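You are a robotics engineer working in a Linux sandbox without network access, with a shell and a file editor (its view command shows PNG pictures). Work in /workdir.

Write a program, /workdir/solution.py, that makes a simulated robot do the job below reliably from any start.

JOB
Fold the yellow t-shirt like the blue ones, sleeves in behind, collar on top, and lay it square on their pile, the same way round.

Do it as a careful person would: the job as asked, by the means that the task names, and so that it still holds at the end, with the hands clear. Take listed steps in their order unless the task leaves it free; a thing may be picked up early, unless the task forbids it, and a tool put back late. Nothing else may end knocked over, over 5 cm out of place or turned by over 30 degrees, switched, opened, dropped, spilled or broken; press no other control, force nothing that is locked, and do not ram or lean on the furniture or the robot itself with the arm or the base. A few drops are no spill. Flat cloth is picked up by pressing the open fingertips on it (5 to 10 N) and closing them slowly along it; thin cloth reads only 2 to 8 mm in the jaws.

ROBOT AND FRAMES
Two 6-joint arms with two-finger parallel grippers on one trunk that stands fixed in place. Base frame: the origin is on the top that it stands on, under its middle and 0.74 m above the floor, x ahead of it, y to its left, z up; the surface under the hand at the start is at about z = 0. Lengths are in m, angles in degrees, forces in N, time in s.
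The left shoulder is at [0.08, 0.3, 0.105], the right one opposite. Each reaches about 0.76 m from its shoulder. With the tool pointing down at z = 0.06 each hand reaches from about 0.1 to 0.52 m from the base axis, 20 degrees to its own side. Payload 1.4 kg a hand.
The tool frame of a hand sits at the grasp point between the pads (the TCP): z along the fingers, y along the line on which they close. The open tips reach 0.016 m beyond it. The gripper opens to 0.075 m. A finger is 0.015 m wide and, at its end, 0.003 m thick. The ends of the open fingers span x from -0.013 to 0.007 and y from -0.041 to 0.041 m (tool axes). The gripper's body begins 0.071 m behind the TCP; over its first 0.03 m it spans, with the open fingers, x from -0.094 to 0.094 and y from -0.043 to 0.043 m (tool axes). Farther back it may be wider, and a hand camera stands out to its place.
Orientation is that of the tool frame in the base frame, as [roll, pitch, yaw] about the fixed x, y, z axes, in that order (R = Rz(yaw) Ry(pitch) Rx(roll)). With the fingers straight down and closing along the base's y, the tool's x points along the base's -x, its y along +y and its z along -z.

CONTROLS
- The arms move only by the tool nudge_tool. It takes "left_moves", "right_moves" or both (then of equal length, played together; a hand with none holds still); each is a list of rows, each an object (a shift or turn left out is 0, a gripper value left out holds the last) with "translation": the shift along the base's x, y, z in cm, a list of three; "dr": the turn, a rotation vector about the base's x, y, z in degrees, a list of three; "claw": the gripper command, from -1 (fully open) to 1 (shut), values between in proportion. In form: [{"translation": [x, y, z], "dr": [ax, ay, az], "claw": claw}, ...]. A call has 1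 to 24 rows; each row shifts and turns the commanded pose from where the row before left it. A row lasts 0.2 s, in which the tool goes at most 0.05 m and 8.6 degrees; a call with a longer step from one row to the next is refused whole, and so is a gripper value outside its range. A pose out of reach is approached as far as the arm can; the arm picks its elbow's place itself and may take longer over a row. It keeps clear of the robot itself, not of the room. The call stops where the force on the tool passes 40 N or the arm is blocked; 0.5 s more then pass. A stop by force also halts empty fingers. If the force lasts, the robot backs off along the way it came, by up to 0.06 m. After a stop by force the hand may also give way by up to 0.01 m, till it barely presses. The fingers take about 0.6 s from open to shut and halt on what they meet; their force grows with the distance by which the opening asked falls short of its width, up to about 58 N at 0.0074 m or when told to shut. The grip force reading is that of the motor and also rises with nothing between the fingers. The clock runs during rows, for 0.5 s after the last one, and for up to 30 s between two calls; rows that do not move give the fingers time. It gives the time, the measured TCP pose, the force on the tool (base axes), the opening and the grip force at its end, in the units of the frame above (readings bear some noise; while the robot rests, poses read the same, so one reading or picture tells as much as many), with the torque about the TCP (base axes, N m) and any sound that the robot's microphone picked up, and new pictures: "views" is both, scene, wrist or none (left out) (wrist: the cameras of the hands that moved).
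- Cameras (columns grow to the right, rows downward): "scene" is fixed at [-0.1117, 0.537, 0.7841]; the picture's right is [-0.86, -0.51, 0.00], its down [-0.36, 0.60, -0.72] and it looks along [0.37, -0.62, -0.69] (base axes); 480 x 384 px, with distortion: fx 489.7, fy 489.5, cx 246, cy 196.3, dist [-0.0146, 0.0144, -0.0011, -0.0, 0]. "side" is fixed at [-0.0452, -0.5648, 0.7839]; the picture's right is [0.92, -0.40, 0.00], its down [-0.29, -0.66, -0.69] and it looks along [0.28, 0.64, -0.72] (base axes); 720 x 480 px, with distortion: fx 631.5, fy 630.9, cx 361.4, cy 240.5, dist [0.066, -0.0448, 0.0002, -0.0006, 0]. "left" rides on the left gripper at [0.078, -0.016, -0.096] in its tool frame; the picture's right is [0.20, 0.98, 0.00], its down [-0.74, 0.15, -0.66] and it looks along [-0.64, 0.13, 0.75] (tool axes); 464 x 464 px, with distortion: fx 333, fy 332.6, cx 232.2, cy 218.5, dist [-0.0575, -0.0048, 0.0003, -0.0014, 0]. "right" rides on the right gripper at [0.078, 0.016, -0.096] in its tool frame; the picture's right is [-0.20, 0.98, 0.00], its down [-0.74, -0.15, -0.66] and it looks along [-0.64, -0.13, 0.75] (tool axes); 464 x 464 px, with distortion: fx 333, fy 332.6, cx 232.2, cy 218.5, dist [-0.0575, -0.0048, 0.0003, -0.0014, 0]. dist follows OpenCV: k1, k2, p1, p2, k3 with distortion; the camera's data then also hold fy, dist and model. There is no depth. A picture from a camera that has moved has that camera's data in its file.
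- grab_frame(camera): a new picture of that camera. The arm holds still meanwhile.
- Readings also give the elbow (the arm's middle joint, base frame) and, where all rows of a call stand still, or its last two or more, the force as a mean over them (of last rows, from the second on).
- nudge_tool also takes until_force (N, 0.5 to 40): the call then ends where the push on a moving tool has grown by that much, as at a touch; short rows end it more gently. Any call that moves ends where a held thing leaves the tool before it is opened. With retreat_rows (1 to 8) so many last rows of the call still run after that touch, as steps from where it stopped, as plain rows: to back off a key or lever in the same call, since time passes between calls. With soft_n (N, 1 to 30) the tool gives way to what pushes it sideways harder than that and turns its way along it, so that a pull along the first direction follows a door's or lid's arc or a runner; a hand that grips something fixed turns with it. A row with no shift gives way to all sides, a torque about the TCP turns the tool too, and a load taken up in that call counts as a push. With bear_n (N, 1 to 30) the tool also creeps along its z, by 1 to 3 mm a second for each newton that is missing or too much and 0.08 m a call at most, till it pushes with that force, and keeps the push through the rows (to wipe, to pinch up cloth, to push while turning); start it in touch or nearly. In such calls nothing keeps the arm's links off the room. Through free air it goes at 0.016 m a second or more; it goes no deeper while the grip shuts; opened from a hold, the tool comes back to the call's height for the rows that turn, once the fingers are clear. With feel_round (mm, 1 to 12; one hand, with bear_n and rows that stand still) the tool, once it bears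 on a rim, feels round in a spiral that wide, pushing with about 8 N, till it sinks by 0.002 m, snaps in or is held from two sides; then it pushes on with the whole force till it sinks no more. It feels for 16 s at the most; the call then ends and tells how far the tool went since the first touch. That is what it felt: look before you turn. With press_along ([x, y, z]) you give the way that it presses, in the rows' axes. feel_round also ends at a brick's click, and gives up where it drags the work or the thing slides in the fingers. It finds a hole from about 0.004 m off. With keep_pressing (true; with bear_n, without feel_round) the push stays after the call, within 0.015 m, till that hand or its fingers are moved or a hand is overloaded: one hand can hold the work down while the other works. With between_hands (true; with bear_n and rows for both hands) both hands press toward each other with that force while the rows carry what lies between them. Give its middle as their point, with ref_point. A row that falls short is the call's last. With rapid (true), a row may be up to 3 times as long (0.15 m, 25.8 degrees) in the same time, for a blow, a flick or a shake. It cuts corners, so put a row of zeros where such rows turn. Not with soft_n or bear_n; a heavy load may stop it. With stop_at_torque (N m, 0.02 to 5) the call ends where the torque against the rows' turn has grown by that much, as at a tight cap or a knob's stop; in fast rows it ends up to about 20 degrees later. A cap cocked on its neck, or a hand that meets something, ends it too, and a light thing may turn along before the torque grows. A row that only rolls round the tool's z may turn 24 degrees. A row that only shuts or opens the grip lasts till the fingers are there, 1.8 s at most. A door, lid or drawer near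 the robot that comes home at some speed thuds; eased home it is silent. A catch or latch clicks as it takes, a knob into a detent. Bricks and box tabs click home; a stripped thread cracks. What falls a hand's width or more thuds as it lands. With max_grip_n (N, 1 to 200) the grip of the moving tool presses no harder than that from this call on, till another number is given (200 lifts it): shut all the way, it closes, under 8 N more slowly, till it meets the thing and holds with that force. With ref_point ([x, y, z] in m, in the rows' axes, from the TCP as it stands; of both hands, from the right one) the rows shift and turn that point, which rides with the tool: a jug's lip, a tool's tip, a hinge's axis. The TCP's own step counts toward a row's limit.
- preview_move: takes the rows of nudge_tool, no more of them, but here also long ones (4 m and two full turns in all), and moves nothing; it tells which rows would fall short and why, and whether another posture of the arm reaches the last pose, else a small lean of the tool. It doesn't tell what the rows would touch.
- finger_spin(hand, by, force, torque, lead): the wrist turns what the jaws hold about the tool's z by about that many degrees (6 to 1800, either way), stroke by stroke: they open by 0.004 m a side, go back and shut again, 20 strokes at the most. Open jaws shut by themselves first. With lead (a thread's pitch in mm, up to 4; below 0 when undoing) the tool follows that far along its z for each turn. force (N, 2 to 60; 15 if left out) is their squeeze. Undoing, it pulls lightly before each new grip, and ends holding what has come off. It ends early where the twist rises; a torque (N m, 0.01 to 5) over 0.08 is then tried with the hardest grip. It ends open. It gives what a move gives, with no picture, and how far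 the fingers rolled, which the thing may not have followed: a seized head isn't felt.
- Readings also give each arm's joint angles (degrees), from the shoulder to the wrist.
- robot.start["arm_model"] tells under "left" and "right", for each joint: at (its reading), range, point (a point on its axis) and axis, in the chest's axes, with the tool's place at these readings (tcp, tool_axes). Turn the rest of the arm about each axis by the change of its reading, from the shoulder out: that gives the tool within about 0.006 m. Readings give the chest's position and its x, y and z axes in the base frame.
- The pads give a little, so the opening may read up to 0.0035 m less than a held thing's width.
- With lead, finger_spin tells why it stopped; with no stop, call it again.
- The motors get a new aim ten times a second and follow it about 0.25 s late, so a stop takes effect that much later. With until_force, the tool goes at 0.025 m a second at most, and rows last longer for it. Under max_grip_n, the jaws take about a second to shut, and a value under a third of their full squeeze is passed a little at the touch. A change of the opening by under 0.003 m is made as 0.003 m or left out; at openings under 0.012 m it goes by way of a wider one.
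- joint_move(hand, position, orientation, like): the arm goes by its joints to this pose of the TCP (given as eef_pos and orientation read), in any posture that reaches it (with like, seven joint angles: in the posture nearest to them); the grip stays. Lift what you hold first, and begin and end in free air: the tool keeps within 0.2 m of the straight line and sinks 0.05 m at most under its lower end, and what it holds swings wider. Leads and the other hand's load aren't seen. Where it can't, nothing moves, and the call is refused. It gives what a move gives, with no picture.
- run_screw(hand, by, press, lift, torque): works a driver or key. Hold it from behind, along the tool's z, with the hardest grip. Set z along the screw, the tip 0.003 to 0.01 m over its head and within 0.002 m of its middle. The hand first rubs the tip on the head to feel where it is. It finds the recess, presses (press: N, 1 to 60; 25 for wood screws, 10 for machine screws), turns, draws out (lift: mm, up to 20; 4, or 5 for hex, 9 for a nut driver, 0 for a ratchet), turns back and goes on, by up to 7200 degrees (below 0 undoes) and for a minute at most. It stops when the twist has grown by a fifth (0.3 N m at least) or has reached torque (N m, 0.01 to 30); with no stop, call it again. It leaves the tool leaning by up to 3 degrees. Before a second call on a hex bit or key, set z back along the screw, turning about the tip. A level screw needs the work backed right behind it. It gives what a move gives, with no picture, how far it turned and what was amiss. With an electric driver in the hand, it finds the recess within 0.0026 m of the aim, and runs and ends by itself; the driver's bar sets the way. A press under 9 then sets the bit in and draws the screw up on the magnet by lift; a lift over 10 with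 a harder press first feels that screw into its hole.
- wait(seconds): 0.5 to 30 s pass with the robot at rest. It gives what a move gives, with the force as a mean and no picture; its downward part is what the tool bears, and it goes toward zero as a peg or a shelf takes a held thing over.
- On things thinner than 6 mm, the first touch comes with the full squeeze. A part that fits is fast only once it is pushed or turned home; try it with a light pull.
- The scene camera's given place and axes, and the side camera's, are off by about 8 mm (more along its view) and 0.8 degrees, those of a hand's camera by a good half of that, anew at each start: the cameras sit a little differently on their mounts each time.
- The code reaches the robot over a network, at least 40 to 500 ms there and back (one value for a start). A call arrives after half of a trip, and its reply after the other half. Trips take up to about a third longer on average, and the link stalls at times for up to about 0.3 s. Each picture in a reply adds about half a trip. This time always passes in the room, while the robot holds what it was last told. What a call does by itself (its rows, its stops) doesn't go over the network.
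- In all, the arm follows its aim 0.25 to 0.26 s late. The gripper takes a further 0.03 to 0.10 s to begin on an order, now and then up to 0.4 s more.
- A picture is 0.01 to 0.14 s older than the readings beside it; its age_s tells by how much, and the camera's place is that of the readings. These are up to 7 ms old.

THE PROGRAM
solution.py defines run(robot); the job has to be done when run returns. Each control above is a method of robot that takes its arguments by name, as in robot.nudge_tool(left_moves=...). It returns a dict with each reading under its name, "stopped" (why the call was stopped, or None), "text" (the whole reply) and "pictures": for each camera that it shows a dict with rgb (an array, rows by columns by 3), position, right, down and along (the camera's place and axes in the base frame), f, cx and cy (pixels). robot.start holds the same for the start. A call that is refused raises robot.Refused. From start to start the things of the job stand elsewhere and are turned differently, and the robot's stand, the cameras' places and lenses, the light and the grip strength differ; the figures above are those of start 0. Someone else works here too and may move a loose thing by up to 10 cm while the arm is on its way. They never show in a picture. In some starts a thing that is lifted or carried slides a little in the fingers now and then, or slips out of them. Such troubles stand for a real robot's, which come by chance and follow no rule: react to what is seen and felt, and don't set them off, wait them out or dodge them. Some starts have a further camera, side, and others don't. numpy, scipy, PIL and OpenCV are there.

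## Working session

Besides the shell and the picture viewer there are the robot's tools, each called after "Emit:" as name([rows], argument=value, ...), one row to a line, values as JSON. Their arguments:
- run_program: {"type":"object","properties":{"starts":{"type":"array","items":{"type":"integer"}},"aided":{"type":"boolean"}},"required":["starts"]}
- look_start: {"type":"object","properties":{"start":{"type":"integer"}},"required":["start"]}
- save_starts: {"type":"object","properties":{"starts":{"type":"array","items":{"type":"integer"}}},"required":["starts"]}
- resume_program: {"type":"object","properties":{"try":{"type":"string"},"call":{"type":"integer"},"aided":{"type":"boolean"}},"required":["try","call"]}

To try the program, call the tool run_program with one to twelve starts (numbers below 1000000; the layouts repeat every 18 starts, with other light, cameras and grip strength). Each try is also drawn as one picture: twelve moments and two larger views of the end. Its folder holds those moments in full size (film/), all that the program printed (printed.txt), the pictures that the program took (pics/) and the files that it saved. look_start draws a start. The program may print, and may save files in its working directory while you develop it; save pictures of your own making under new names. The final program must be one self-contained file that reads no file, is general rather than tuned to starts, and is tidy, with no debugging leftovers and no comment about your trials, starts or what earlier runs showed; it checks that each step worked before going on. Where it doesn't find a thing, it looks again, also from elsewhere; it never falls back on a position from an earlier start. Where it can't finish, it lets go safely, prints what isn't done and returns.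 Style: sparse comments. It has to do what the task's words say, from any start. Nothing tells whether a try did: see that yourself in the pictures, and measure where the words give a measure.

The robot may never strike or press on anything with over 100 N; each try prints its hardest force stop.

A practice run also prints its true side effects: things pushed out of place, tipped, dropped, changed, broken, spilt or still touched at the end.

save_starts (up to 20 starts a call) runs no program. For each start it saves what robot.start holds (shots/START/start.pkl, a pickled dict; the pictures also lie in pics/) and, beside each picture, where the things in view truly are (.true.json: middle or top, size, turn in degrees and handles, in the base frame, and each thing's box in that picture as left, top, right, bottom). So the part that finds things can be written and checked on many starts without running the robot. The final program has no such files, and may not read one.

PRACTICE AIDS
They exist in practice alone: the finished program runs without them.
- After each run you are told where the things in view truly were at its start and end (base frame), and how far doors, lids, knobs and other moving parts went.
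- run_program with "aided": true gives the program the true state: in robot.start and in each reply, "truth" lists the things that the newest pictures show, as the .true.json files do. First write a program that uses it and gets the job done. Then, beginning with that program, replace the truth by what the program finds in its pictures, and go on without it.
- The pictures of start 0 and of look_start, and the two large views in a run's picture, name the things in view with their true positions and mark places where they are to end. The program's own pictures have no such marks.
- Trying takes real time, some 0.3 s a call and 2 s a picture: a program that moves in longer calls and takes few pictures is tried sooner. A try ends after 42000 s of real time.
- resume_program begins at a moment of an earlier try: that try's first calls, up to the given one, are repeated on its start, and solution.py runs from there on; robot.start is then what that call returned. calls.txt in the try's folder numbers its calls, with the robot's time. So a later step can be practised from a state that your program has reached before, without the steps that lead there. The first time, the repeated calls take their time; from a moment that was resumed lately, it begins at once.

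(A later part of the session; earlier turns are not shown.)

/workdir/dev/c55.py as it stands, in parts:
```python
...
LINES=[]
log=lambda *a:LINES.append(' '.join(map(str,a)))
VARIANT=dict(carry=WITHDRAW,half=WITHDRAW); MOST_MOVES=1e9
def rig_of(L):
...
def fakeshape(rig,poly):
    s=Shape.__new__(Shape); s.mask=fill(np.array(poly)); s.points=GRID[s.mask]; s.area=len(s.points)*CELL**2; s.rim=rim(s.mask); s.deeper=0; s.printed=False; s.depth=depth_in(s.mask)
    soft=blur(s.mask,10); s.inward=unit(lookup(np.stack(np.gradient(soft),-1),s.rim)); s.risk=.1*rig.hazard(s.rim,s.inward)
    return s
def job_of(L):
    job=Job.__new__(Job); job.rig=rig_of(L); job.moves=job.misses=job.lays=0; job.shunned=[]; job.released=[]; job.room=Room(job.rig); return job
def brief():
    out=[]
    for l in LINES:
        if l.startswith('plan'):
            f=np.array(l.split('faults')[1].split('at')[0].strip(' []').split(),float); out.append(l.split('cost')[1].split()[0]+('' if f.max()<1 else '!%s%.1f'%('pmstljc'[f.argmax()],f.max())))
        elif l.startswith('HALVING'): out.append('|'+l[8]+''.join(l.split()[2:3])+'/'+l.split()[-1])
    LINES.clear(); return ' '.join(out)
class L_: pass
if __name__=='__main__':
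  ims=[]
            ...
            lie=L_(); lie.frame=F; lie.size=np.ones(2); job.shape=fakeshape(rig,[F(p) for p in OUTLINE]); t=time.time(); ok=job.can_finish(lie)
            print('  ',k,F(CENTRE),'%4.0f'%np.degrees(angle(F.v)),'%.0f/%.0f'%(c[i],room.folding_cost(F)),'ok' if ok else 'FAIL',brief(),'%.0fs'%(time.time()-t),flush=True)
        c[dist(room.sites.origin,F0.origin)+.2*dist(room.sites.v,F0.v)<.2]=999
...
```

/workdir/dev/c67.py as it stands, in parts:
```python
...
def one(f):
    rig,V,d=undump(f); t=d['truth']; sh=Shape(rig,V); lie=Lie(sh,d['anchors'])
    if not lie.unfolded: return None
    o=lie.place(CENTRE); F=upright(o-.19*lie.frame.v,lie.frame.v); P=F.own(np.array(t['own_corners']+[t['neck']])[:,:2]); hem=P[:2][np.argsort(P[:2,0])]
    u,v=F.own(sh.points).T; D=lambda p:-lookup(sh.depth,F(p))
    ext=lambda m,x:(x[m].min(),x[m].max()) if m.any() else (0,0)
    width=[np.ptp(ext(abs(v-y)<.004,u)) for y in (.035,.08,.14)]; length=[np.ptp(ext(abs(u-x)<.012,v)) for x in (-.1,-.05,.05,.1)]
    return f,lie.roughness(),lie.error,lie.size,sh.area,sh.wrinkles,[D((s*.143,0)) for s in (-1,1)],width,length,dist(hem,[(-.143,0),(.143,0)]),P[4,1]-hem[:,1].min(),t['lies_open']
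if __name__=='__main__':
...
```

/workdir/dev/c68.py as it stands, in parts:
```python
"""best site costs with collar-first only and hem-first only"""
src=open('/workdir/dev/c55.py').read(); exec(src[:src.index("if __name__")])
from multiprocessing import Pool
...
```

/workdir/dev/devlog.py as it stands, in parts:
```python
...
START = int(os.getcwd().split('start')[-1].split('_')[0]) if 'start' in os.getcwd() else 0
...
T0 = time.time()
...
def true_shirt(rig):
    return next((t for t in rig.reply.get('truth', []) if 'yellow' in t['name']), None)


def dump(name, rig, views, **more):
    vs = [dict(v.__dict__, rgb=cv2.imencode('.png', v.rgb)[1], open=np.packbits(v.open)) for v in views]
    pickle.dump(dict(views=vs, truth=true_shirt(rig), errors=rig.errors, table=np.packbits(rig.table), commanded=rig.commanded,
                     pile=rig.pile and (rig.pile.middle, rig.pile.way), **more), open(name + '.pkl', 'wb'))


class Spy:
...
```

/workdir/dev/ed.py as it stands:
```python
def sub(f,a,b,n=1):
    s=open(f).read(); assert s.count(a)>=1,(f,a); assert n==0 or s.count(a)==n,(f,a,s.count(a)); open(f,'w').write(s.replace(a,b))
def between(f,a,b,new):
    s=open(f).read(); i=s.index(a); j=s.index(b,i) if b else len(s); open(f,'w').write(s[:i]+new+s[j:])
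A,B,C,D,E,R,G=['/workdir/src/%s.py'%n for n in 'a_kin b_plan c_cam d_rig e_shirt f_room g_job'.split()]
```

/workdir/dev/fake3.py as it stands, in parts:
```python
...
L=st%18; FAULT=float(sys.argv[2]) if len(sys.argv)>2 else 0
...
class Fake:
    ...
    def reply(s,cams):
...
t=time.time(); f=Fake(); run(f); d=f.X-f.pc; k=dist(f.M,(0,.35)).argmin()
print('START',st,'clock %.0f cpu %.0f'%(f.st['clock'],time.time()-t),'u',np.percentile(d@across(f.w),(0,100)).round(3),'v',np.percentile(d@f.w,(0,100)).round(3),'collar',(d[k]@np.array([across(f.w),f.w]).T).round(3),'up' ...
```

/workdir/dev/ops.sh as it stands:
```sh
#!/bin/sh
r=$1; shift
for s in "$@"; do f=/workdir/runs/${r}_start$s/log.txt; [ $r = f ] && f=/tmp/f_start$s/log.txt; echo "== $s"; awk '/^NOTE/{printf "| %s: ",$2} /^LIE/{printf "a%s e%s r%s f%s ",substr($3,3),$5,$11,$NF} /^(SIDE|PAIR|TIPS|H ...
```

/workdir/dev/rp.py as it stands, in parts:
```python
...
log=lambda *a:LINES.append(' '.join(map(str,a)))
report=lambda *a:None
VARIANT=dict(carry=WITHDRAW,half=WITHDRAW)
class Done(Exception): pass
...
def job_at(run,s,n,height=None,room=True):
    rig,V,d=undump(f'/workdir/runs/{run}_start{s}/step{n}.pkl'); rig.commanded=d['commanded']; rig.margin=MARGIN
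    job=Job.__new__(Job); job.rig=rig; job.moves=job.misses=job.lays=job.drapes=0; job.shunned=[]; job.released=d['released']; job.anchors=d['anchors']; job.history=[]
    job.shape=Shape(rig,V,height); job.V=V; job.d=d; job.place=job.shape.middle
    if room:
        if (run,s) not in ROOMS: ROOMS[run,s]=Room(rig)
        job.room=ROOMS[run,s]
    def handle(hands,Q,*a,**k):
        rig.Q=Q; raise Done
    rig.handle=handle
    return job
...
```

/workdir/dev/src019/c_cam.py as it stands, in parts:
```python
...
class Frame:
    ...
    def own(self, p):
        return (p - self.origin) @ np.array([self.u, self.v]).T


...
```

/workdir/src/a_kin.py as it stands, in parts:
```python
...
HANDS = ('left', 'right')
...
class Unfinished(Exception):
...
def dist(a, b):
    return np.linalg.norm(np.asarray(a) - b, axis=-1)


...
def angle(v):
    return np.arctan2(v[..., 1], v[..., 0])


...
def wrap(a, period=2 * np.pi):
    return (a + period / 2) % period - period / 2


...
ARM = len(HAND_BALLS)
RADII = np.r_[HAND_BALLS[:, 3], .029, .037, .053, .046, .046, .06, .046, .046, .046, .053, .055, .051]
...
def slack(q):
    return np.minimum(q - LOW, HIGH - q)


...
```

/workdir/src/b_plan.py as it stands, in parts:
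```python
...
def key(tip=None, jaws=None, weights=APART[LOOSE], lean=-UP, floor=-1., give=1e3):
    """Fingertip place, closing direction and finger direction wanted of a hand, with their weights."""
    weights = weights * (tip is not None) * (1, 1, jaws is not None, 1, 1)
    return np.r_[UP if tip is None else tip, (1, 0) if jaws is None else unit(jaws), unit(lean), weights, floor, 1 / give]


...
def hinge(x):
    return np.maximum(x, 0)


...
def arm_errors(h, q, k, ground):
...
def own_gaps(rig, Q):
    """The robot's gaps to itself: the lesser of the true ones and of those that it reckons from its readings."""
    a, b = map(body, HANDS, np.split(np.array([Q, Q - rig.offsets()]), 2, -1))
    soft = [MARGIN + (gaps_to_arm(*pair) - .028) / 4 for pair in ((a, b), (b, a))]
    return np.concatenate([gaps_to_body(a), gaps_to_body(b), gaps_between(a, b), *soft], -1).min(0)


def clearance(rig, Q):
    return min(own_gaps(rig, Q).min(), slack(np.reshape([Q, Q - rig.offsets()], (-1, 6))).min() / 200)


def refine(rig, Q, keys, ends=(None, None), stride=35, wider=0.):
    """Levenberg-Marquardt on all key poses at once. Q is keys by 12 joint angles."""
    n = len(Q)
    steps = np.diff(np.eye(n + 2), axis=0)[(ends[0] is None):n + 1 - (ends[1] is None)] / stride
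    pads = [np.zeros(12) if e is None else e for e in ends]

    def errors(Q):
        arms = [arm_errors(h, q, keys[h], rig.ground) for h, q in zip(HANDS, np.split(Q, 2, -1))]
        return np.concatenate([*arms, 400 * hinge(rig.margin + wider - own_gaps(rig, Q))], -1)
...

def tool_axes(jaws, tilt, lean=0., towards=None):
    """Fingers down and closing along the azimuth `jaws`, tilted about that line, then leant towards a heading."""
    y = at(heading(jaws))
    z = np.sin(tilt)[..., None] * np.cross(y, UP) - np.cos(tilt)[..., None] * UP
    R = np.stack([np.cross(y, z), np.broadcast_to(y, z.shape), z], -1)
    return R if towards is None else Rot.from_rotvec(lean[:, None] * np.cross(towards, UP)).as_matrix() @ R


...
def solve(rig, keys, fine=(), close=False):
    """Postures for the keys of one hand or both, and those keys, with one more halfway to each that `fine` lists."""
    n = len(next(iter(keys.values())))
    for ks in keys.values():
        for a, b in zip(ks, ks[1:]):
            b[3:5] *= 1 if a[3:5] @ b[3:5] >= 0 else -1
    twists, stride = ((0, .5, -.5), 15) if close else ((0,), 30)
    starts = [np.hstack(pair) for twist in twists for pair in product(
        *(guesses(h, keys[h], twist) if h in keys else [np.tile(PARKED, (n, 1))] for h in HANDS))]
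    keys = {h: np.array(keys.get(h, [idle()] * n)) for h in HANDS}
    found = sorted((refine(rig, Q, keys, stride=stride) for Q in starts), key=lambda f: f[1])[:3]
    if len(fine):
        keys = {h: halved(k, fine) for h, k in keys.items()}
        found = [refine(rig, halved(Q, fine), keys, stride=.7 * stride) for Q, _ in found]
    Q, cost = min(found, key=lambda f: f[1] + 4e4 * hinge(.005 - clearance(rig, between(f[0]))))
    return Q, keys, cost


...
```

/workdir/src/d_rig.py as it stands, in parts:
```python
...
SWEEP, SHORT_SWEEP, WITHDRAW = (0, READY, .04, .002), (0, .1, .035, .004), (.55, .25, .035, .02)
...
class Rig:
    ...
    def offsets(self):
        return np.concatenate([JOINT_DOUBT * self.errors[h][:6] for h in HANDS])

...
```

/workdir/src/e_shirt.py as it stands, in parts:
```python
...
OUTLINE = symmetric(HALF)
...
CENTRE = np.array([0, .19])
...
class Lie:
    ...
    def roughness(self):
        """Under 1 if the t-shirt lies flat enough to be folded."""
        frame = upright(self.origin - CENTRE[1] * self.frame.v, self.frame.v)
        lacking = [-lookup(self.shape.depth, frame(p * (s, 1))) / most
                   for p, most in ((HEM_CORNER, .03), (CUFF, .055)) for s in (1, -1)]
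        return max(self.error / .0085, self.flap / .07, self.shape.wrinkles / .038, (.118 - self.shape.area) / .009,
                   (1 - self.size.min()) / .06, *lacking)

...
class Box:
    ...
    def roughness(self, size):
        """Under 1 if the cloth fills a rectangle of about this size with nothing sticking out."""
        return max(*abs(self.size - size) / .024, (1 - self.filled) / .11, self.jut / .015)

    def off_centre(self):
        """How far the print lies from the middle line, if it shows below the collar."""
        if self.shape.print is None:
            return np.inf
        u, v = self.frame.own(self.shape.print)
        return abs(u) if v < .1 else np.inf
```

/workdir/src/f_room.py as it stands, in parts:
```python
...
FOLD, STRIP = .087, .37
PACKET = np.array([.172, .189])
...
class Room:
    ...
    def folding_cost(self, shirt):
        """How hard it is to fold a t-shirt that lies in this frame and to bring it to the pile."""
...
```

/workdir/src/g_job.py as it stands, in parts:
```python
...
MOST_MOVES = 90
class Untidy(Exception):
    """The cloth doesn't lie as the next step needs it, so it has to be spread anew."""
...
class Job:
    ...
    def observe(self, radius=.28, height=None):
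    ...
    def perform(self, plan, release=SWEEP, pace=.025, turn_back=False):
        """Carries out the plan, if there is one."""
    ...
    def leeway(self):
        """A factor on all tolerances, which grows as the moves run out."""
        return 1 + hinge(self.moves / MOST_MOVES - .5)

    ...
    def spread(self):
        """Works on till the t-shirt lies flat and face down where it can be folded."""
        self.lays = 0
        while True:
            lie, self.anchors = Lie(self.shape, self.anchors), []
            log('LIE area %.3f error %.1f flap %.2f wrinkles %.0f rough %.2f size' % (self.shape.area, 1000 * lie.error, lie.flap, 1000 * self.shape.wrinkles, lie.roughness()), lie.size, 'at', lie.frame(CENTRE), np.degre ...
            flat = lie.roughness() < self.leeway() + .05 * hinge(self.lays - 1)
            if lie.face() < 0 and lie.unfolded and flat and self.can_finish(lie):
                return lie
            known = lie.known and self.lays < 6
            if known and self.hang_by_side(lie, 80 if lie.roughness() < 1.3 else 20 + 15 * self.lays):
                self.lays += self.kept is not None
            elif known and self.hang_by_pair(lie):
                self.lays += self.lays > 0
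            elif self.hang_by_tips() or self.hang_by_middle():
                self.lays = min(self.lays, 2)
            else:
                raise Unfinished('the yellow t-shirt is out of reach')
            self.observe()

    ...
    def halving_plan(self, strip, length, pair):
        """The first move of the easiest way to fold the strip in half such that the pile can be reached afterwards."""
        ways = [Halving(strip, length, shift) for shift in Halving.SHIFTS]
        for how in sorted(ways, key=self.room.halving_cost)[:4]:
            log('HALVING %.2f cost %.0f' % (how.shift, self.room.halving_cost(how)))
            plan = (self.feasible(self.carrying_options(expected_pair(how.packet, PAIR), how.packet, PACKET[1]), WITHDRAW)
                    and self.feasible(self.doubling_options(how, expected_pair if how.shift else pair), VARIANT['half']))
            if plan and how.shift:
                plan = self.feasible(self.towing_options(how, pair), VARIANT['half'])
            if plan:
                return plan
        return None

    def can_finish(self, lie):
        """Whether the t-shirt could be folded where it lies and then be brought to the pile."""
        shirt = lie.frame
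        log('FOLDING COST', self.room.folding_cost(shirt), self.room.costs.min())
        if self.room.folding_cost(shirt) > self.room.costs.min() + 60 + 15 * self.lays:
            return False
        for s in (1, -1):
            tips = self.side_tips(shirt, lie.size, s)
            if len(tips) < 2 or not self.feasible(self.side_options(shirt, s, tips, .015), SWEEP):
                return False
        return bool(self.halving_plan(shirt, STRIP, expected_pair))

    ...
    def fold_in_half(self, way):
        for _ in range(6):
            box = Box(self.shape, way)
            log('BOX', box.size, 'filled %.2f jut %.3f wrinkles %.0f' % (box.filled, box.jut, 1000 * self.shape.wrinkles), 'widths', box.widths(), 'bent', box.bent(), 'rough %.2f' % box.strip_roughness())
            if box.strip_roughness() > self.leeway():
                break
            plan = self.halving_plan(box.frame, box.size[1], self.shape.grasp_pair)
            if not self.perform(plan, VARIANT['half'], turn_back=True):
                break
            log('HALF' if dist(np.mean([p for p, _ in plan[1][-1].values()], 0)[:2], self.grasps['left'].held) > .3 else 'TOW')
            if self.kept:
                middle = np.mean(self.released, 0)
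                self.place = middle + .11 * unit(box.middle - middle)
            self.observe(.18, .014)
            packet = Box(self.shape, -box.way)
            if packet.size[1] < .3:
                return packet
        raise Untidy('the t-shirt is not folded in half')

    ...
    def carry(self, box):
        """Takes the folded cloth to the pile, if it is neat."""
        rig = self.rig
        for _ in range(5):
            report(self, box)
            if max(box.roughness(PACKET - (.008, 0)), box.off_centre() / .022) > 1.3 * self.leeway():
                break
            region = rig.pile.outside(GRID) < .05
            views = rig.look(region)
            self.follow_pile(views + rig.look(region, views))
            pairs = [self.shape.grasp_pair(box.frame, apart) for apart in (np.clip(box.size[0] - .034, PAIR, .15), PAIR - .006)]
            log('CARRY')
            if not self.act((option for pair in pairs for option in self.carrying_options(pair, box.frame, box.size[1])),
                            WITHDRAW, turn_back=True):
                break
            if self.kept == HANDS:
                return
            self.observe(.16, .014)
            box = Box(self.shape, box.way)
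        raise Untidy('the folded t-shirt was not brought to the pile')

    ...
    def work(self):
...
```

View /workdir/v/a.png

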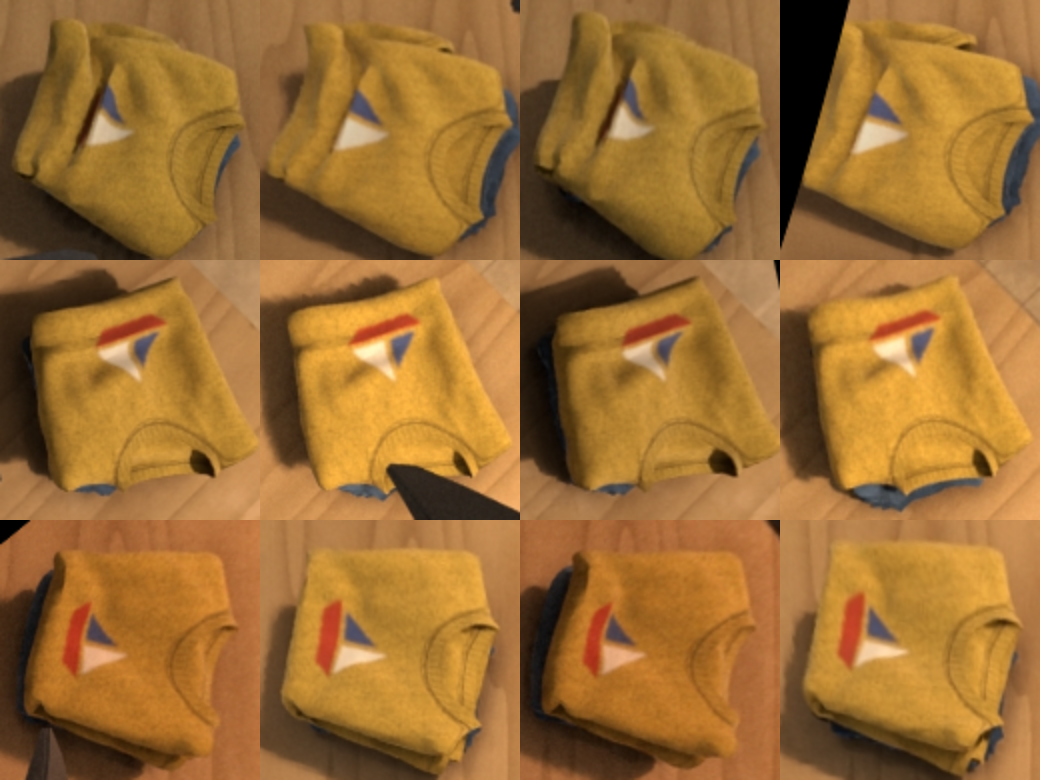

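```bash
cd /workdir && cat > /tmp/e.py <<'EOF'
exec(open('dev/ed.py').read())
sub(E,'''    def off_centre(self):''','''    def unevenness(self):
        """Under 1 if the cloth lies in a straight strip with both its sides folded in."""
        return max(abs(self.size[0] - .158) / .015, abs(self.size[1] - STRIP) / .03, self.crooked / .022)

    def off_centre(self):''')
sub(G,'''"""The first move of the easiest way to fold the strip in half such that the pile can be reached afterwards."""''','''"""The easiest way to fold the strip in half such that the pile can be reached afterwards, and its first move."""''')
sub(G,'''            if plan:
                return plan
        return None

    def can_finish''','''            if plan:
                return how, plan
        return None, None

    def can_finish''')
sub(G,"return bool(self.halving_plan(shirt, STRIP, expected_pair))","return all(self.halving_plan(shirt, STRIP, expected_pair))")
between(G,"            log('BOX'","            self.observe(.18, .014)","""            log('BOX', box.size, 'filled %.2f jut %.3f crooked %.3f wrinkles %.0f' % (box.filled, box.jut, box.crooked, 1000 * self.shape.wrinkles), 'rough %.2f' % box.unevenness())
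            if box.unevenness() > STRICT * self.leeway():
                break
            how, plan = self.halving_plan(box.frame, box.size[1], self.shape.grasp_pair)
            if not self.perform(plan, VARIANT['half'], turn_back=True):
                break
            log('TOW' if how.shift else 'HALF')
            if self.kept:
                self.place = box.middle + how.shift * box.way if how.shift else how.packet((0, PACKET[1] / 2))
""")
sub(G,"'print', len(self.shape.print), 'face'","'print', self.shape.print is not None, 'face'")
sub(G,"> 1.3 * self.leeway():\n                break\n            region","> 1.3 * STRICT * self.leeway():\n                break\n            region")
EOF
python3 /tmp/e.py && cat > dev/x7.py <<'EOF'


CAP = 165 * 60
STRICT = 1.25
VARIANT = dict(half=(WITHDRAW, SHORT_SWEEP)[START // 18 % 2])


def report(job, box, *more):
    pile = job.rig.pile
    log('PACKET', pile.frame.own(box.middle), box.size, 'turn %.0f filled %.2f jut %.3f crooked %.3f wrinkles %.0f' % (np.degrees(wrap(angle(box.way) - angle(pile.way))), box.filled, box.jut, box.crooked, 1000 * job.shape.wrinkles),
        'rough %.2f' % box.roughness(PACKET), *more, 'print', job.shape.print is not None and box.frame.own(job.shape.print))


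def note(job, views, shape):
    job.count = getattr(job, 'count', -1) + 1
    t = true_shirt(job.rig)
    log('NOTE', job.count, 'views', len(views), 'hidden', shape.hidden.sum(), 'cpu %.0f' % time.process_time(), t and (t['lies_open'], t['top_z']))
    dump('step%d' % job.count, job.rig, views, anchors=job.anchors, released=job.released, centre=shape.middle, clutter=np.packbits(job.rig.clutter), all=job.rig.reply.get('truth'),
         grasps=job.grasps and {h: (g.edge, g.inward) for h, g in job.grasps.items()})


def timed(perform):
    def call(job, *a, **kw):
        if time.time() - T0 > CAP + 1500 * getattr(job, 'folding', 0):
            raise Unfinished('time')
        return perform(job, *a, **kw)
    return call


def marked(f, value):
    def call(job, *a):
        job.folding = value
        return f(job, *a)
    return call


def alternating(f):
    def call(job, *a):
        job.sides = getattr(job, 'sides', START) + 1
        job.lead = (0, .7)[job.sides % 2]
        return f(job, *a)
    return call


def again(f):
    def call(job):
        f(job)
        log('ON PILE OK')
        print('neat at', job.moves)
        if time.time() - T0 < CAP - 2400 and job.moves < 40 and 'f_start' not in os.getcwd():
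            raise Untidy('practice')
    return call


Job.perform, Job.fold_in_half, Job.spread = timed(Job.perform), marked(Job.fold_in_half, 1), marked(Job.spread, 0)
Job.hang_by_side, Job.inspect = alternating(Job.hang_by_side), again(Job.inspect)


def run(robot):
    job = Job(Spy(robot))
    try:
        job.work()
        print('done', job.moves)
    except Unfinished as why:
        print(why)
    except Exception:
        import traceback
        log(traceback.format_exc())
        print(traceback.format_exc()[-300:])
EOF
python3 - <<'EOF'
exec(open('/workdir/dev/ed.py').read())
sub('/workdir/dev/c55.py',"VARIANT=dict(carry=WITHDRAW,half=WITHDRAW); MOST_MOVES=1e9","VARIANT=dict(half=WITHDRAW); MOST_MOVES=1e9; STRICT=1")
sub('/workdir/dev/c55.py',"out.append('|'+l[8]+''.join(l.split()[2:3])+'/'+l.split()[-1])","out.append('|'+l.split()[1]+'/'+l.split()[-1])")
sub('/workdir/dev/c55.py',"job.moves=job.misses=job.lays=0;","job.moves=job.misses=job.lays=job.repeats=0; job.lead=.6;")
sub('/workdir/dev/rp.py',"VARIANT=dict(carry=WITHDRAW,half=WITHDRAW)","VARIANT=dict(half=WITHDRAW); STRICT=1")
sub('/workdir/dev/rp.py',"job.lays=job.drapes=0;","job.lays=job.drapes=job.repeats=0; job.lead=.6;")
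sub('/workdir/dev/ops.sh',"HALF$|","HALF$|TOW$|")
sub('/workdir/dev/c56.py',"""how=re.findall(r'HALVING (\\w+) (\\S+)',L[n])[-1]""","""how=('half','0')""")
EOF
./mk2.sh dev/x7.py && cat dev/fake3.py && time OMP_NUM_THREADS=1 OPENBLAS_NUM_THREADS=1 sh -c 'python3 dev/c55.py 0 2 3 > /tmp/a.txt 2>&1 & python3 dev/c55.py 8 11 12 > /tmp/b.txt 2>&1; wait'; cat /tmp/a.txt /tmp/b.txt
```

```text
"""Stand-in with an origami cloth, to catch crashes and bad plans before a slow try."""
import sys,os,pickle,json,time,glob,numpy as np
st=int(sys.argv[1]); os.makedirs(f'/tmp/f_start{st}',exist_ok=True); os.chdir(f'/tmp/f_start{st}')
for f in glob.glob('*'): os.remove(f)
exec(compile(open('/workdir/solution.py').read(),'/workdir/solution.py','exec'))
L=st%18; FAULT=float(sys.argv[2]) if len(sys.argv)>2 else 0
def truth(s):
    T={}
    for c in ('side','scene'):
        for t in json.load(open(f'/workdir/shots/{s}/pics/000_{c}.true.json'))['things']: T[(t['name'],tuple(t['centre']))]=t
    return list(T.values())
class Fake:
    class Refused(Exception): pass
    def __init__(s):
        s.start=pickle.load(open(f'/workdir/shots/{L}/start.pkl','rb')); s.st=dict(s.start); s.T=truth(L)
        s.rng=rng=np.random.default_rng(st); n=blur(rng.normal(size=GRID.shape[:2]),2.5)*.8
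        table=(GRID[...,0]<.64)&(abs(GRID[...,1])<.42)
        for f in glob.glob('/workdir/runs/01[23]*/step0.pkl'):
            if int(f.split('start')[1].split('/')[0].split('_')[0])%18==L: table=depth_in(np.unpackbits(pickle.load(open(f,'rb'))['table'])[:table.size].reshape(table.shape)>0)>-.01
        s.tex=np.clip(np.array([200,150,95.])*np.exp(n)[...,None],0,255).astype(np.uint8); s.tex[~table]=(120,115,110)
        p=max([t for t in s.T if 'blue' in t['name']],key=lambda t:t['centre'][2]); s.w=w=heading(np.radians(p['yaw']+90)); s.pc=np.array(p['centre'][:2]); d=GRID-s.pc
        s.top=0*s.tex; s.top[(abs(d@w)<.092)&(abs(d@across(w))<.082)]=(90,115,160); s.top[(abs(dist(d,w*.09)-.05)<.004)&(d@w<.092)]=(50,65,100)
        s.y=dict(next(t for t in s.T if 'yellow' in t['name']))
        s.M=GRID[fill(OUTLINE-CENTRE+SHEET)]-SHEET+CENTRE; s.X=np.array(s.y['centre'][:2])+rotated((s.M-CENTRE)*.5,rng.uniform(0,7)); s.up=0*s.M[:,0]-1; s.z=0*s.up; s.onpile=False
        s.pose={h:forward(h,np.delete(s.start[h+'_joint angles'],2))[:2] for h in HANDS}; s.p0=dict(s.pose); s.claw={h:-1 for h in HANDS}; s.trail=[]; s.held={}
        s.start=s.reply(list(s.start['pictures']))
    def reply(s,cams):
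        r=dict(s.st,stopped=None,text='',pictures={},truth=[s.y])
        for h in HANDS:
            p,R=s.pose[h]; r[h+'_joint angles']=np.insert(inverse(h,p,R),2,0).tolist(); r[h+'_eef_pos']=p.tolist(); r[h+'_opening']=max(.003*(h in s.held),(1-s.claw[h])*.0375)
        if not cams: return r
        tex=s.tex.copy(); top=s.top.copy(); o=np.argsort(s.z,kind='stable'); col=np.where(((abs(s.M-PRINT)<(.033,.01)).all(1)&(s.up>0))[:,None],(200,60,45),(190,145,42))[o]
        for a,b in product((0,1),(0,1)):
            i=np.floor(cells(s.X[o])).astype(int)+(a,b); i=i.clip(0,(429,619)); tex[i[:,0],i[:,1]]=col; k=s.top[i[:,0],i[:,1]].any(-1)|s.onpile; top[i[k,0],i[k,1]]=col[k]
        for c in cams:
            pic=dict(s.st['pictures'][c],dist=np.zeros(5))
            if c in HANDS:
                (p,R),(p0,R0)=s.pose[c],s.p0[c]; pic['position']=p+R@R0.T@(np.array(pic['position'])-p0)
                for k in ('right','down','along'): pic[k]=R@R0.T@pic[k]
            v,u=np.indices(pic['rgb'].shape[:2]); d=np.stack([(u-pic['cx'])/pic['f'],(v-pic['cy'])/pic['fy'],0*u+1],-1)@np.array([pic[k] for k in('right','down','along')])
            im=[]
            for t,z in ((tex,0.002),(top,.04)):
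                P=cells(pic['position']-d*(pic['position'][2]-z)/np.minimum(d[...,2:],-.01)).astype(np.float32); im.append(cv2.remap(t,P[...,1],P[...,0],int(z<.01)))
            pic['rgb']=np.where(im[1].any(-1,keepdims=True),im[1],im[0]); r['pictures'][c]=pic
        return r
    def tip(s,h): return s.pose[h][0]+s.pose[h][1]@TIP
    def preview_move(s,**kw): return dict(text='every row is in reach')
    def joint_move(s,**kw): return s.reply([])
    def wait(s,**kw): return s.reply([])
    def nudge_tool(s,views='none',**kw):
        n=len(kw.get('left_moves') or kw['right_moves']); assert n<=24; worst=1; wq=0
        for i in range(n):
            for h in HANDS:
                if h+'_moves' not in kw: continue
                r=kw[h+'_moves'][i]; d=np.array(r['translation'])/100; w=np.array(r['dr']); assert dist(d,0)<=.05 and dist(w,0)<=8.6
                p,R=s.pose[h]; s.pose[h]=p+d,Rot.from_rotvec(w,degrees=True).as_matrix()@R
                if r['claw']>.97>=s.claw[h]:
                    e=dist(s.X,s.tip(h)[:2])
                    if e.min()<.015 and s.rng.random()>FAULT:
                        k=np.nonzero(e<e.min()+.003)[0]; s.held[h]=k[s.z[k].argmax()],s.tip(h)[:2],s.pose[h][1][:2,1]
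                if s.onpile and r['claw']<-.9 and max(s.tip(h)[2],(p+R@TIP)[2])<.052 and dist(s.tip(h)[:2],s.pc)<.08:
                    s.X=s.tip(h)[:2]+rotated(s.X-(p+R@TIP)[:2],wrap(angle(s.pose[h][1][:2,1])-angle(R[:2,1])))
                s.claw[h]=r['claw']
            q=np.concatenate([inverse(h,*s.pose[h]) for h in HANDS]); c=clearance(type('R',(),{'offsets':staticmethod(lambda:0)}),q); wq=(i,n,q.round().astype(int),list(s.held)) if c<worst else wq; worst=min(worst,c)
            if s.held:
                s.trail.append(np.mean([s.tip(h) for h in s.held],0))
                if all(s.claw[h]<=.9 for h in s.held): s.dropped(np.array(s.trail)); s.trail=[]; s.held={}
        if worst<.003: print('FAKE tight',round(s.st['clock']),worst.round(3),*wq)
        s.st['clock']+=.2*n+.9
        return s.reply(HANDS if views!='none' else [])
    def dropped(s,T):
        hs=list(s.held); K=[s.held[h][0] for h in hs]; P=np.array([s.tip(h)[:2] for h in hs]); P0=np.array([s.held[h][1] for h in hs])
        if T[:,2].max()<.085 and s.onpile: s.X=s.X+(P-P0).mean(0); return
        if dist(P,P0).max()<.02 and T[:,2].max()<.08: return
        if len(hs)==2 and dist(*P)<.16 and T[:,2].max()<.21:
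            k=np.nonzero(T[:,2]>.065)[0][0]; n=unit(T[k,:2]-P.mean(0)); d=max(0,((T[:k,:2]-P0.mean(0))@n).max()); s.X=s.X+d*n; P0=P0+d*n
        V=unit(T[np.nonzero(T[:,2]>T[-1,2]+.06)[0][-1] if T[:,2].max()>T[-1,2]+.06 else 0,:2]-P.mean(0))
        if len(hs)==2 and dist(*P)<.16 and .215<T[:,2].max()<.31:
            l0,l1=unit(P0[1]-P0[0]),unit(P[1]-P[0]); c0=np.sign(across(l0)@(s.X.mean(0)-P0.mean(0))); c1=np.sign(across(l1)@V); d=s.X-P0.mean(0)
            s.X=P.mean(0)+rotated(np.outer(d@l0,l1)+np.outer(d@across(l0)*c0+.002,across(l1)*c1),s.rng.normal()*.12); s.onpile=dist(P.mean(0),s.pc)<.14
            if c0!=c1: s.up*=-1; s.z*=-1
        elif T[:,2].max()<.21:
            if len(hs)==2:
                m=(P+P0)/2; n=across(unit(m[1]-m[0])) if dist(*m)>.2 else unit((P0-P).sum(0)); n=n*np.sign(n@(P0-P).sum(0))
            else: n=unit(P0[0]-P[0])
            e=(s.X-(P+P0).mean(0)/2)@n; k=e>0; s.X=s.X-2*np.outer(e*k,n); s.up[k]*=-1; s.z[k]=2*s.z.max()+1-s.z[k]
        elif len(hs)==1:
            d=s.M-s.M[K[0]]; a=wrap(angle(d)-angle(CENTRE-s.M[K[0]])); r=dist(d,0); b=np.arcsin(np.sin(a*7))*.13
            s.X=P[0]+np.outer(r*np.cos(b),V)+np.outer(r*np.sin(b),across(V)); s.up=0*r-1; s.z=0*r; s.onpile=False
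        else:
            A,B=s.M[K]; l=unit(B-A); U=unit(P[1]-P[0]); W=across(U)*np.sign(across(U)@V); d=s.M-(A+B)/2; b=d@across(l)
            s.X=P.mean(0)+np.outer(d@l,U)+np.outer(abs(b),W); s.up=np.sign(b)*np.sign(across(U)@V); s.z=np.sign(b)*s.rng.choice((1,-1))+1.; s.onpile=False
            if abs(dist(A,B)-dist(*P))>.03: print('FAKE span',dist(A,B).round(3),dist(*P).round(3))
    def grab_frame(s,camera): return s.reply([camera])
t=time.time(); f=Fake(); run(f); d=f.X-f.pc; k=dist(f.M,(0,.35)).argmin()
print('START',st,'clock %.0f cpu %.0f'%(f.st['clock'],time.time()-t),'u',np.percentile(d@across(f.w),(0,100)).round(3),'v',np.percentile(d@f.w,(0,100)).round(3),'collar',(d[k]@np.array([across(f.w),f.w]).T).round(3),'up',f.up[k],'top',f.z[k]==f.z.max())
L 0 {1: (21.422371049663454), -1: (26.787225392789757)} 20s
   0 [0.305 0.015]   90 120/108 ok 7 10 |0.00/90 187 140 10s
   0 [0.297 0.02 ]   91 120/107 ok 7 13 |0.00/89 179 152 10s
   0 [0.319 0.004]   99 120/130 ok 6 10 |0.00/104 184 138 10s
   1 [0.245 0.15 ] -105 126/100 FAIL 39!c3.4 1s
   offsets [ 0.3  0.  -0.3 -2.5 -0.4 -0.7  0.3  0.5 -0.   1.4  1.1 -1.2]
L 2 {1: (28.055543416686724), -1: (29.258612813769908)} 4s
   0 [ 0.305 -0.195]  -60 87/67 ok 9 11 |-0.18/38 340 148 87!c1.9 161!c2.0 |-0.24/61 399!c1.6 553 181 108!c2.4 209!c2.5 |-0.12/113 253 184!c3.3 322 69 49s
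   0 [ 0.332 -0.178]  -77 87/210 FAIL  0s
   0 [ 0.317 -0.191]  -62 87/93 FAIL 7 1s
   1 [ 0.275 -0.105]  120 90/72 FAIL 4 42!c1.1 1s
   offsets [ 0.1  0.  -0.1  0.7 -0.8 -0.1 -0.  -0.1 -0.3  1.1  1.4  1.6]
L 3 {1: (48.490897657968425), -1: (20.040225982689137)} 4s
   0 [ 0.32 -0.18]  -60 76/47 ok 7 17 |-0.18/30 143 140!c2.6 264 56!c1.3 95 19s
   0 [ 0.313 -0.183]  -64 76/74 ok 15 13 |-0.18/44 145 161 56 11s
   0 [ 0.317 -0.193]  -74 76/179 FAIL  0s
   1 [0.305 0.18 ]   60 82/62 FAIL  0s
   offsets [ 0.1 -0.3 -0.3 -3.8  0.5  0.1 -0.4  0.3 -0.2 -4.3 -0.8  4.4]
L 8 {1: (35.40516587538362), -1: (29.558332205112098)} 18s
   0 [0.305 0.21 ]   60 71/48 FAIL 11 9 |-0.24/37 247 162 119!c1.3 134!c3.0 |-0.18/41 190 144!c4.8 301!c1.7 |0.00/105 273 1717!l1.6 2962!c4.9 |-0.06/116 251 552!l1.2 752!l1.2 45s
   0 [0.27  0.207]   58 71/149 FAIL  0s
   0 [0.318 0.224]   53 71/133 FAIL  0s
   1 [0.29 0.  ]  -60 77/59 ok 16 69 |0.00/23 209 175 6s
   offsets [-0.1  0.  -0.  -0.7  0.3  0.2 -0.4 -0.1 -0.2  0.2 -1.5  5.2]
L 11 {1: (33.980049958032346), -1: (24.117859277174198)} 4s
   0 [0.335 0.12 ]   45 84/62 ok 58 7 |-0.12/41 230 158!c4.4 391 52 16s
   0 [0.331 0.112]   41 84/122 ok 26 8 |-0.12/87 213 137 92 11s
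   0 [0.334 0.131]   49 84/66 FAIL  0s
   1 [0.275 0.09 ] -120 88/75 FAIL 23!c1.3 1s
   offsets [ 0.1  0.3  0.1 -1.2 -0.3  2.2  0.1  0.  -0.3  2.5  1.2 -2.1]
L 12 {1: (28.55807650657153), -1: (26.69828776385917)} 4s
   0 [ 0.29 -0.09]  120 81/72 FAIL 4 55!c5.9 1s
   0 [ 0.314 -0.108]  125 81/88 ok 4 38 |0.00/49 360!c1.1 433!c1.2 |0.18/51 |0.06/71 279 86 49 21s
   0 [ 0.27  -0.092]  116 81/80 FAIL 4 134!c5.4 1s
   1 [ 0.335 -0.09 ]  -45 91/68 ok 6 104 |-0.12/44 189 177!c1.1 443!c1.8 |-0.18/91 246 406!c2.2 239 244 26s
   offsets [-0.1 -0.2 -0.3  0.4 -0.5  2.7  0.2 -0.  -0.4 -2.   0.9 -5.1]
real	2m35.212s
user	4m53.379s
sys	0m1.048s
```

```bash
cd /workdir && cat > dev/c70.py <<'EOF'
"""why plans at the best site fail"""
import sys
Ls=sys.argv[1:]; sys.argv=sys.argv[:1]
src=open('/workdir/dev/c55.py').read().split("if __name__")[0]; exec(src)
_solve=solve
NAMES=['lbody']*(ARM+6+2*(ARM+1))+['rbody']*(ARM+6+2*(ARM+1))+['betw']*len(RADII)+['soft']*24
def solve(rig,keys,fine=(),close=False):
    Q,k,c=_solve(rig,keys,fine,close)
    if len(fine):
        B=between(Q); G=own_gaps(rig,B); i=np.unravel_index(G.argmin(),G.shape); S=slack(np.reshape([B,B-rig.offsets()],(-1,6)))
        j=i[2]; n=NAMES[j]
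        if min(G.min(),S.min()/200)<.001: print('     gap %.3f %s %d at key %.2f of %d; at keys %.3f; slack %.1f; step'%(G.min(),n,j-NAMES.index(n),i[1]+i[0]/6,len(Q),own_gaps(rig,Q).min(),S.min()),(Q[min(i[1]+1,len(Q)-1)]-Q[i[1]]).round().astype(int),'q',Q[i[1]].round().astype(int))
    return Q,k,c
for L in map(int,Ls):
    job=job_of(L); rig,room=job.rig,job.room; LINES.clear(); c=room.costs.copy()
    for k in range(2):
        i=c.argmin(); F=room.sites[i]; lie=L_(); lie.frame=F; lie.size=np.ones(2); job.shape=fakeshape(rig,[F(p) for p in OUTLINE]); ok=job.can_finish(lie)
        print('L',L,k,F(CENTRE),'%4.0f'%np.degrees(angle(F.v)),'%.0f/%.0f'%(c[i],room.folding_cost(F)),'ok' if ok else 'FAIL',brief(),flush=True)
        c[dist(room.sites.origin,F.origin)+.2*dist(room.sites.v,F.v)<.2]=999
EOF
export OMP_NUM_THREADS=1 OPENBLAS_NUM_THREADS=1; python3 dev/c70.py 12 2 > /tmp/a.txt 2>&1 & python3 dev/c70.py 8 11 0 > /tmp/b.txt 2>&1; wait; cat /tmp/a.txt /tmp/b.txt
```

```text
     gap -0.048 lbody 16 at key 2.50 of 19; at keys 0.005; slack 10.8; step [ -5  -4   7  -8 -25 -69   1   0   0  -1   0   1] q [ 95  30  96  41 111  57 -10   7 125  54  88  21]
L 12 0 [ 0.29 -0.09]  120 81/72 FAIL 4 55!c5.9
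     gap 0.000 rbody 9 at key 14.50 of 19; at keys 0.008; slack 5.9; step [  0  -5  15  -3   1  -2   0  15 -11  -2 -12  16] q [ 43 -25 130  64  71 -94  91  22  86  80  97 -97]
     gap -0.007 lbody 39 at key 15.83 of 19; at keys -0.005; slack 9.8; step [ 3 12 -7  6  9 27  1  0  0  0  2  6] q [120 -27 154  29 122 -29  73  52  48  71  88  35]
     gap -0.011 lbody 39 at key 17.50 of 19; at keys 0.003; slack 3.4; step [ 22 -58  -4   7  -4 -41   3 -10  -3   3   8  -1] q [ 24   0 132  77  82  10 100  36  71  62 109  56]
L 12 1 [ 0.335 -0.09 ]  -45 91/68 ok 6 104 |-0.12/44 189 177!c1.1 443!c1.8 |-0.18/91 246 406!c2.2 239 244
     gap -0.008 rbody 16 at key 10.50 of 15; at keys 0.005; slack 9.9; step [ -5 -13  15  -9   1 -16  12   2  -2  -5  17  13] q [ 30  13 118  66  73  75  76  26  94  64  82  45]
     gap -0.009 betw 16 at key 13.50 of 15; at keys 0.008; slack 7.1; step [  2 -13 -12  14   3  11  -2 -10  -1   2  -7  -5] q [119 -14 138  58 106 -70  77  51  47  75  99  57]
     gap -0.004 betw 10 at key 2.50 of 37; at keys 0.007; slack 6.3; step [  0   2  -1   3   1  -6   0  14 -17  16  -6 -27] q [  43    9  123   55   62 -104   81   13  117   39   97   30]
     gap -0.013 rbody 16 at key 10.50 of 15; at keys 0.008; slack 7.5; step [ -9  -9  10   1   3 -13   9   7  -8  -2  14  24] q [ 26  -3 132  59  75  60  84  22  97  49  86  19]
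     gap -0.014 lbody 8 at key 8.50 of 15; at keys 0.003; slack 7.6; step [ 17 -16  16  -6  19 -13   7   2  -5   1  10   7] q [ 83  -5 128  49  79 -93  60  47  61  77  80  48]
     gap -0.022 rbody 16 at key 14.50 of 19; at keys 0.009; slack 8.0; step [-4  1 13 -5  4 -3  6 17 -8 -1  2 14] q [ 32   9 109  64  64  59  80  12  96  74 104  55]
L 2 0 [ 0.305 -0.195]  -60 87/67 ok 9 11 |-0.18/38 340 148 87!c1.9 161!c2.0 |-0.24/61 399!c1.6 553 181 108!c2.4 209!c2.5 |-0.12/113 253 184!c3.3 322 69
     gap -0.000 lbody 16 at key 0.67 of 19; at keys 0.004; slack 14.1; step [  9   3   8  -9  22   7   0   8   8 -11   1   0] q [ 85  28  74  62  78  28 -16  -7 115  74  87  16]
L 2 1 [ 0.275 -0.105]  120 90/72 FAIL 4 42!c1.1
     gap -0.002 lbody 9 at key 10.50 of 15; at keys 0.004; slack 7.4; step [ 10   2  -2 -12  12  14  -6  -8   9   2   5  -7] q [  86   34   80   79   73 -104   26    4  129   59   69   55]
     gap -0.019 rbody 17 at key 10.67 of 15; at keys 0.007; slack 7.3; step [  8   1   0 -11   5  -5  26  11  -3  14  17   5] q [ 64  49  57  73  76  41  92 -20 141  39  86 -53]
     gap -0.037 lbody 16 at key 14.50 of 19; at keys 0.008; slack 4.6; step [ 6 17 -9 -2  6 16 -1 -2 15 -5  4 -2] q [  86   11   97   63  101   40   41   -8  119   68   60 -106]
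     gap -0.006 betw 16 at key 0.33 of 19; at keys 0.005; slack 10.3; step [ -3  19  -9  10  -2  16 -10   5  -2  -3 -23  48] q [ 24  -3 113  46  94  21  80  41  62  46 107 -60]
     gap -0.008 betw 16 at key 15.50 of 19; at keys 0.007; slack -7.6; step [-1  3 -4  4 -4 -8  2 -1  3 -8  6 34] q [ 51  25  93  57  91  28  89  26  96  56 106 -91]
L 8 0 [0.305 0.21 ]   60 71/48 FAIL 11 9 |-0.24/37 247 162 119!c1.3 134!c3.0 |-0.18/41 190 144!c4.8 301!c1.7 |0.00/105 273 1717!l1.6 2962!c4.9 |-0.06/116 251 552!l1.2 752!l1.2
L 8 1 [0.29 0.  ]  -60 77/59 ok 16 69 |0.00/23 209 175
     gap -0.033 lbody 16 at key 14.50 of 19; at keys 0.008; slack 6.6; step [ 8 16 -9  1  5 21 -3 -2 15 -7  5 -5] q [ 85  18  90  75 106  43  22  -6 126  63  59  63]
L 11 0 [0.335 0.12 ]   45 84/62 ok 58 7 |-0.12/41 230 158!c4.4 391 52
     gap -0.002 rbody 16 at key 0.33 of 19; at keys 0.009; slack 12.9; step [  0   9   7 -10   0   0   9   1  10 -11  23  15] q [-11 -10 117  71  88  20  85  30  71  68  76  26]
L 11 1 [0.275 0.09 ] -120 88/75 FAIL 23!c1.3
L 0 0 [0.305 0.015]   90 120/108 ok 7 10 |0.00/90 187 140
     gap -0.023 rbody 16 at key 0.50 of 19; at keys 0.006; slack 5.4; step [ -4   7  10 -14  -3   0   9   8  -1   0  27  24] q [-32 -15 123  80  90  12  89  23  83  55  71   8]
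L 0 1 [0.245 0.15 ] -105 126/100 FAIL 39!c3.4
```

```bash
cd /workdir && cat > /tmp/e.py <<'EOF'
exec(open('dev/ed.py').read())
between(B,"def refine(","def tool_axes",'''def refine(rig, Q, keys, ends=(None, None), stride=35, wider=0., stations=(0,)):
    """Levenberg-Marquardt on all key poses at once. Q is keys by 12 joint angles; gaps are also kept at stations between."""
    n = len(Q)
    steps = np.diff(np.eye(n + 2), axis=0)[(ends[0] is None):n + 1 - (ends[1] is None)] / stride
    pads = [np.zeros(12) if e is None else e for e in ends]
    blend = np.vstack([((1 - t) * np.eye(n) + t * np.eye(n, k=1))[:n - (t > 0)] for t in stations])
    keys = {h: np.vstack([k] + [key()] * (len(blend) - n)) for h, k in keys.items()}

    def errors(Q):
        arms = [arm_errors(h, q, keys[h], rig.ground) for h, q in zip(HANDS, np.split(Q, 2, -1))]
        return np.concatenate([*arms, 400 * hinge(rig.margin + wider - own_gaps(rig, Q))], -1)

    def jerks(Q):
        return steps @ np.vstack([pads[0], Q, pads[1]])

    def total(Q):
        return (errors(blend @ Q) ** 2).sum() + (jerks(Q) ** 2).sum()

    smooth = np.kron(steps[:, 1:-1].T @ steps[:, 1:-1], np.eye(12))
    cost, damping = total(Q), .01
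    for _ in range(25):
        e = errors(blend @ Q + np.vstack([np.zeros(12), .02 * np.eye(12)])[:, None])
        J = (e[1:] - e[0]).transpose(1, 0, 2) / .02
        blocks = np.tensordot(blend[:, :, None] * blend[:, None], J @ J.transpose(0, 2, 1), (0, 0))
        H = smooth + blocks.transpose(0, 2, 1, 3).reshape(12 * n, -1)
        slope = (blend.T @ np.einsum('nij,nj->ni', J, e[0]) + steps[:, 1:-1].T @ jerks(Q)).ravel()
        for _ in range(7):
            trial = Q - np.linalg.solve(H + damping * np.eye(12 * n), slope).reshape(n, 12)
            gain = cost - total(trial)
            if gain > 0:
                Q, cost, damping = trial, cost - gain, damping / 4
                break
            damping *= 5
        if gain < .002 * cost and damping < .01 or gain <= 0:
            break
    return Q, cost


''')
sub(B,'''    Q, cost = min(found, key=lambda f: f[1] + 4e4 * hinge(.005 - clearance(rig, between(f[0]))))
    return Q, keys, cost
''','''        if tightness(rig, min(found, key=lambda f: f[1])[0]):
            found += [refine(rig, Q, keys, stride=.7 * stride, stations=(0, 1 / 3, 2 / 3)) for Q, _ in found if tightness(rig, Q)]
    Q, cost = min(found, key=lambda f: f[1] + 4e4 * tightness(rig, f[0]))
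    return Q, keys, cost


def tightness(rig, Q):
    return hinge(.004 - clearance(rig, between(Q)))
''')
EOF
python3 /tmp/e.py; export OMP_NUM_THREADS=1 OPENBLAS_NUM_THREADS=1; time (python3 dev/c70.py 12 2 > /tmp/a.txt 2>&1 & python3 dev/c70.py 8 11 0 > /tmp/b.txt 2>&1; wait); cat /tmp/a.txt /tmp/b.txt
```

```text
     gap -0.023 lbody 16 at key 2.50 of 19; at keys 0.006; slack 9.5; step [   6   -3    2  -11   -7 -160    1   -1    2   -3    0    2] q [ 79  30  99  48  75 109 -11  11 121  57  86  20]
L 12 0 [ 0.29 -0.09]  120 81/72 FAIL 4 151!c3.4
L 12 1 [ 0.335 -0.09 ]  -45 91/68 ok 6 104 |-0.12/44 189 150 76
L 2 0 [ 0.305 -0.195]  -60 87/67 ok 9 11 |-0.18/38 267 148 74
L 2 1 [ 0.275 -0.105]  120 90/72 ok 4 52 |0.12/39 255 75 42
L 8 0 [0.305 0.21 ]   60 71/48 ok 11 9 |-0.24/37 245 176 135
L 8 1 [0.29 0.  ]  -60 77/59 ok 16 69 |0.00/23 209 175
L 11 0 [0.335 0.12 ]   45 84/62 ok 58 7 |-0.12/41 230 166 52
L 11 1 [0.275 0.09 ] -120 88/75 ok 23 4 |0.12/47 318 73 69
L 0 0 [0.305 0.015]   90 120/108 ok 7 10 |0.00/90 187 140
L 0 1 [0.245 0.15 ] -105 126/100 ok 46 5 |0.00/55 317 150
real	1m51.328s
user	3m3.170s
sys	0m1.407s
```

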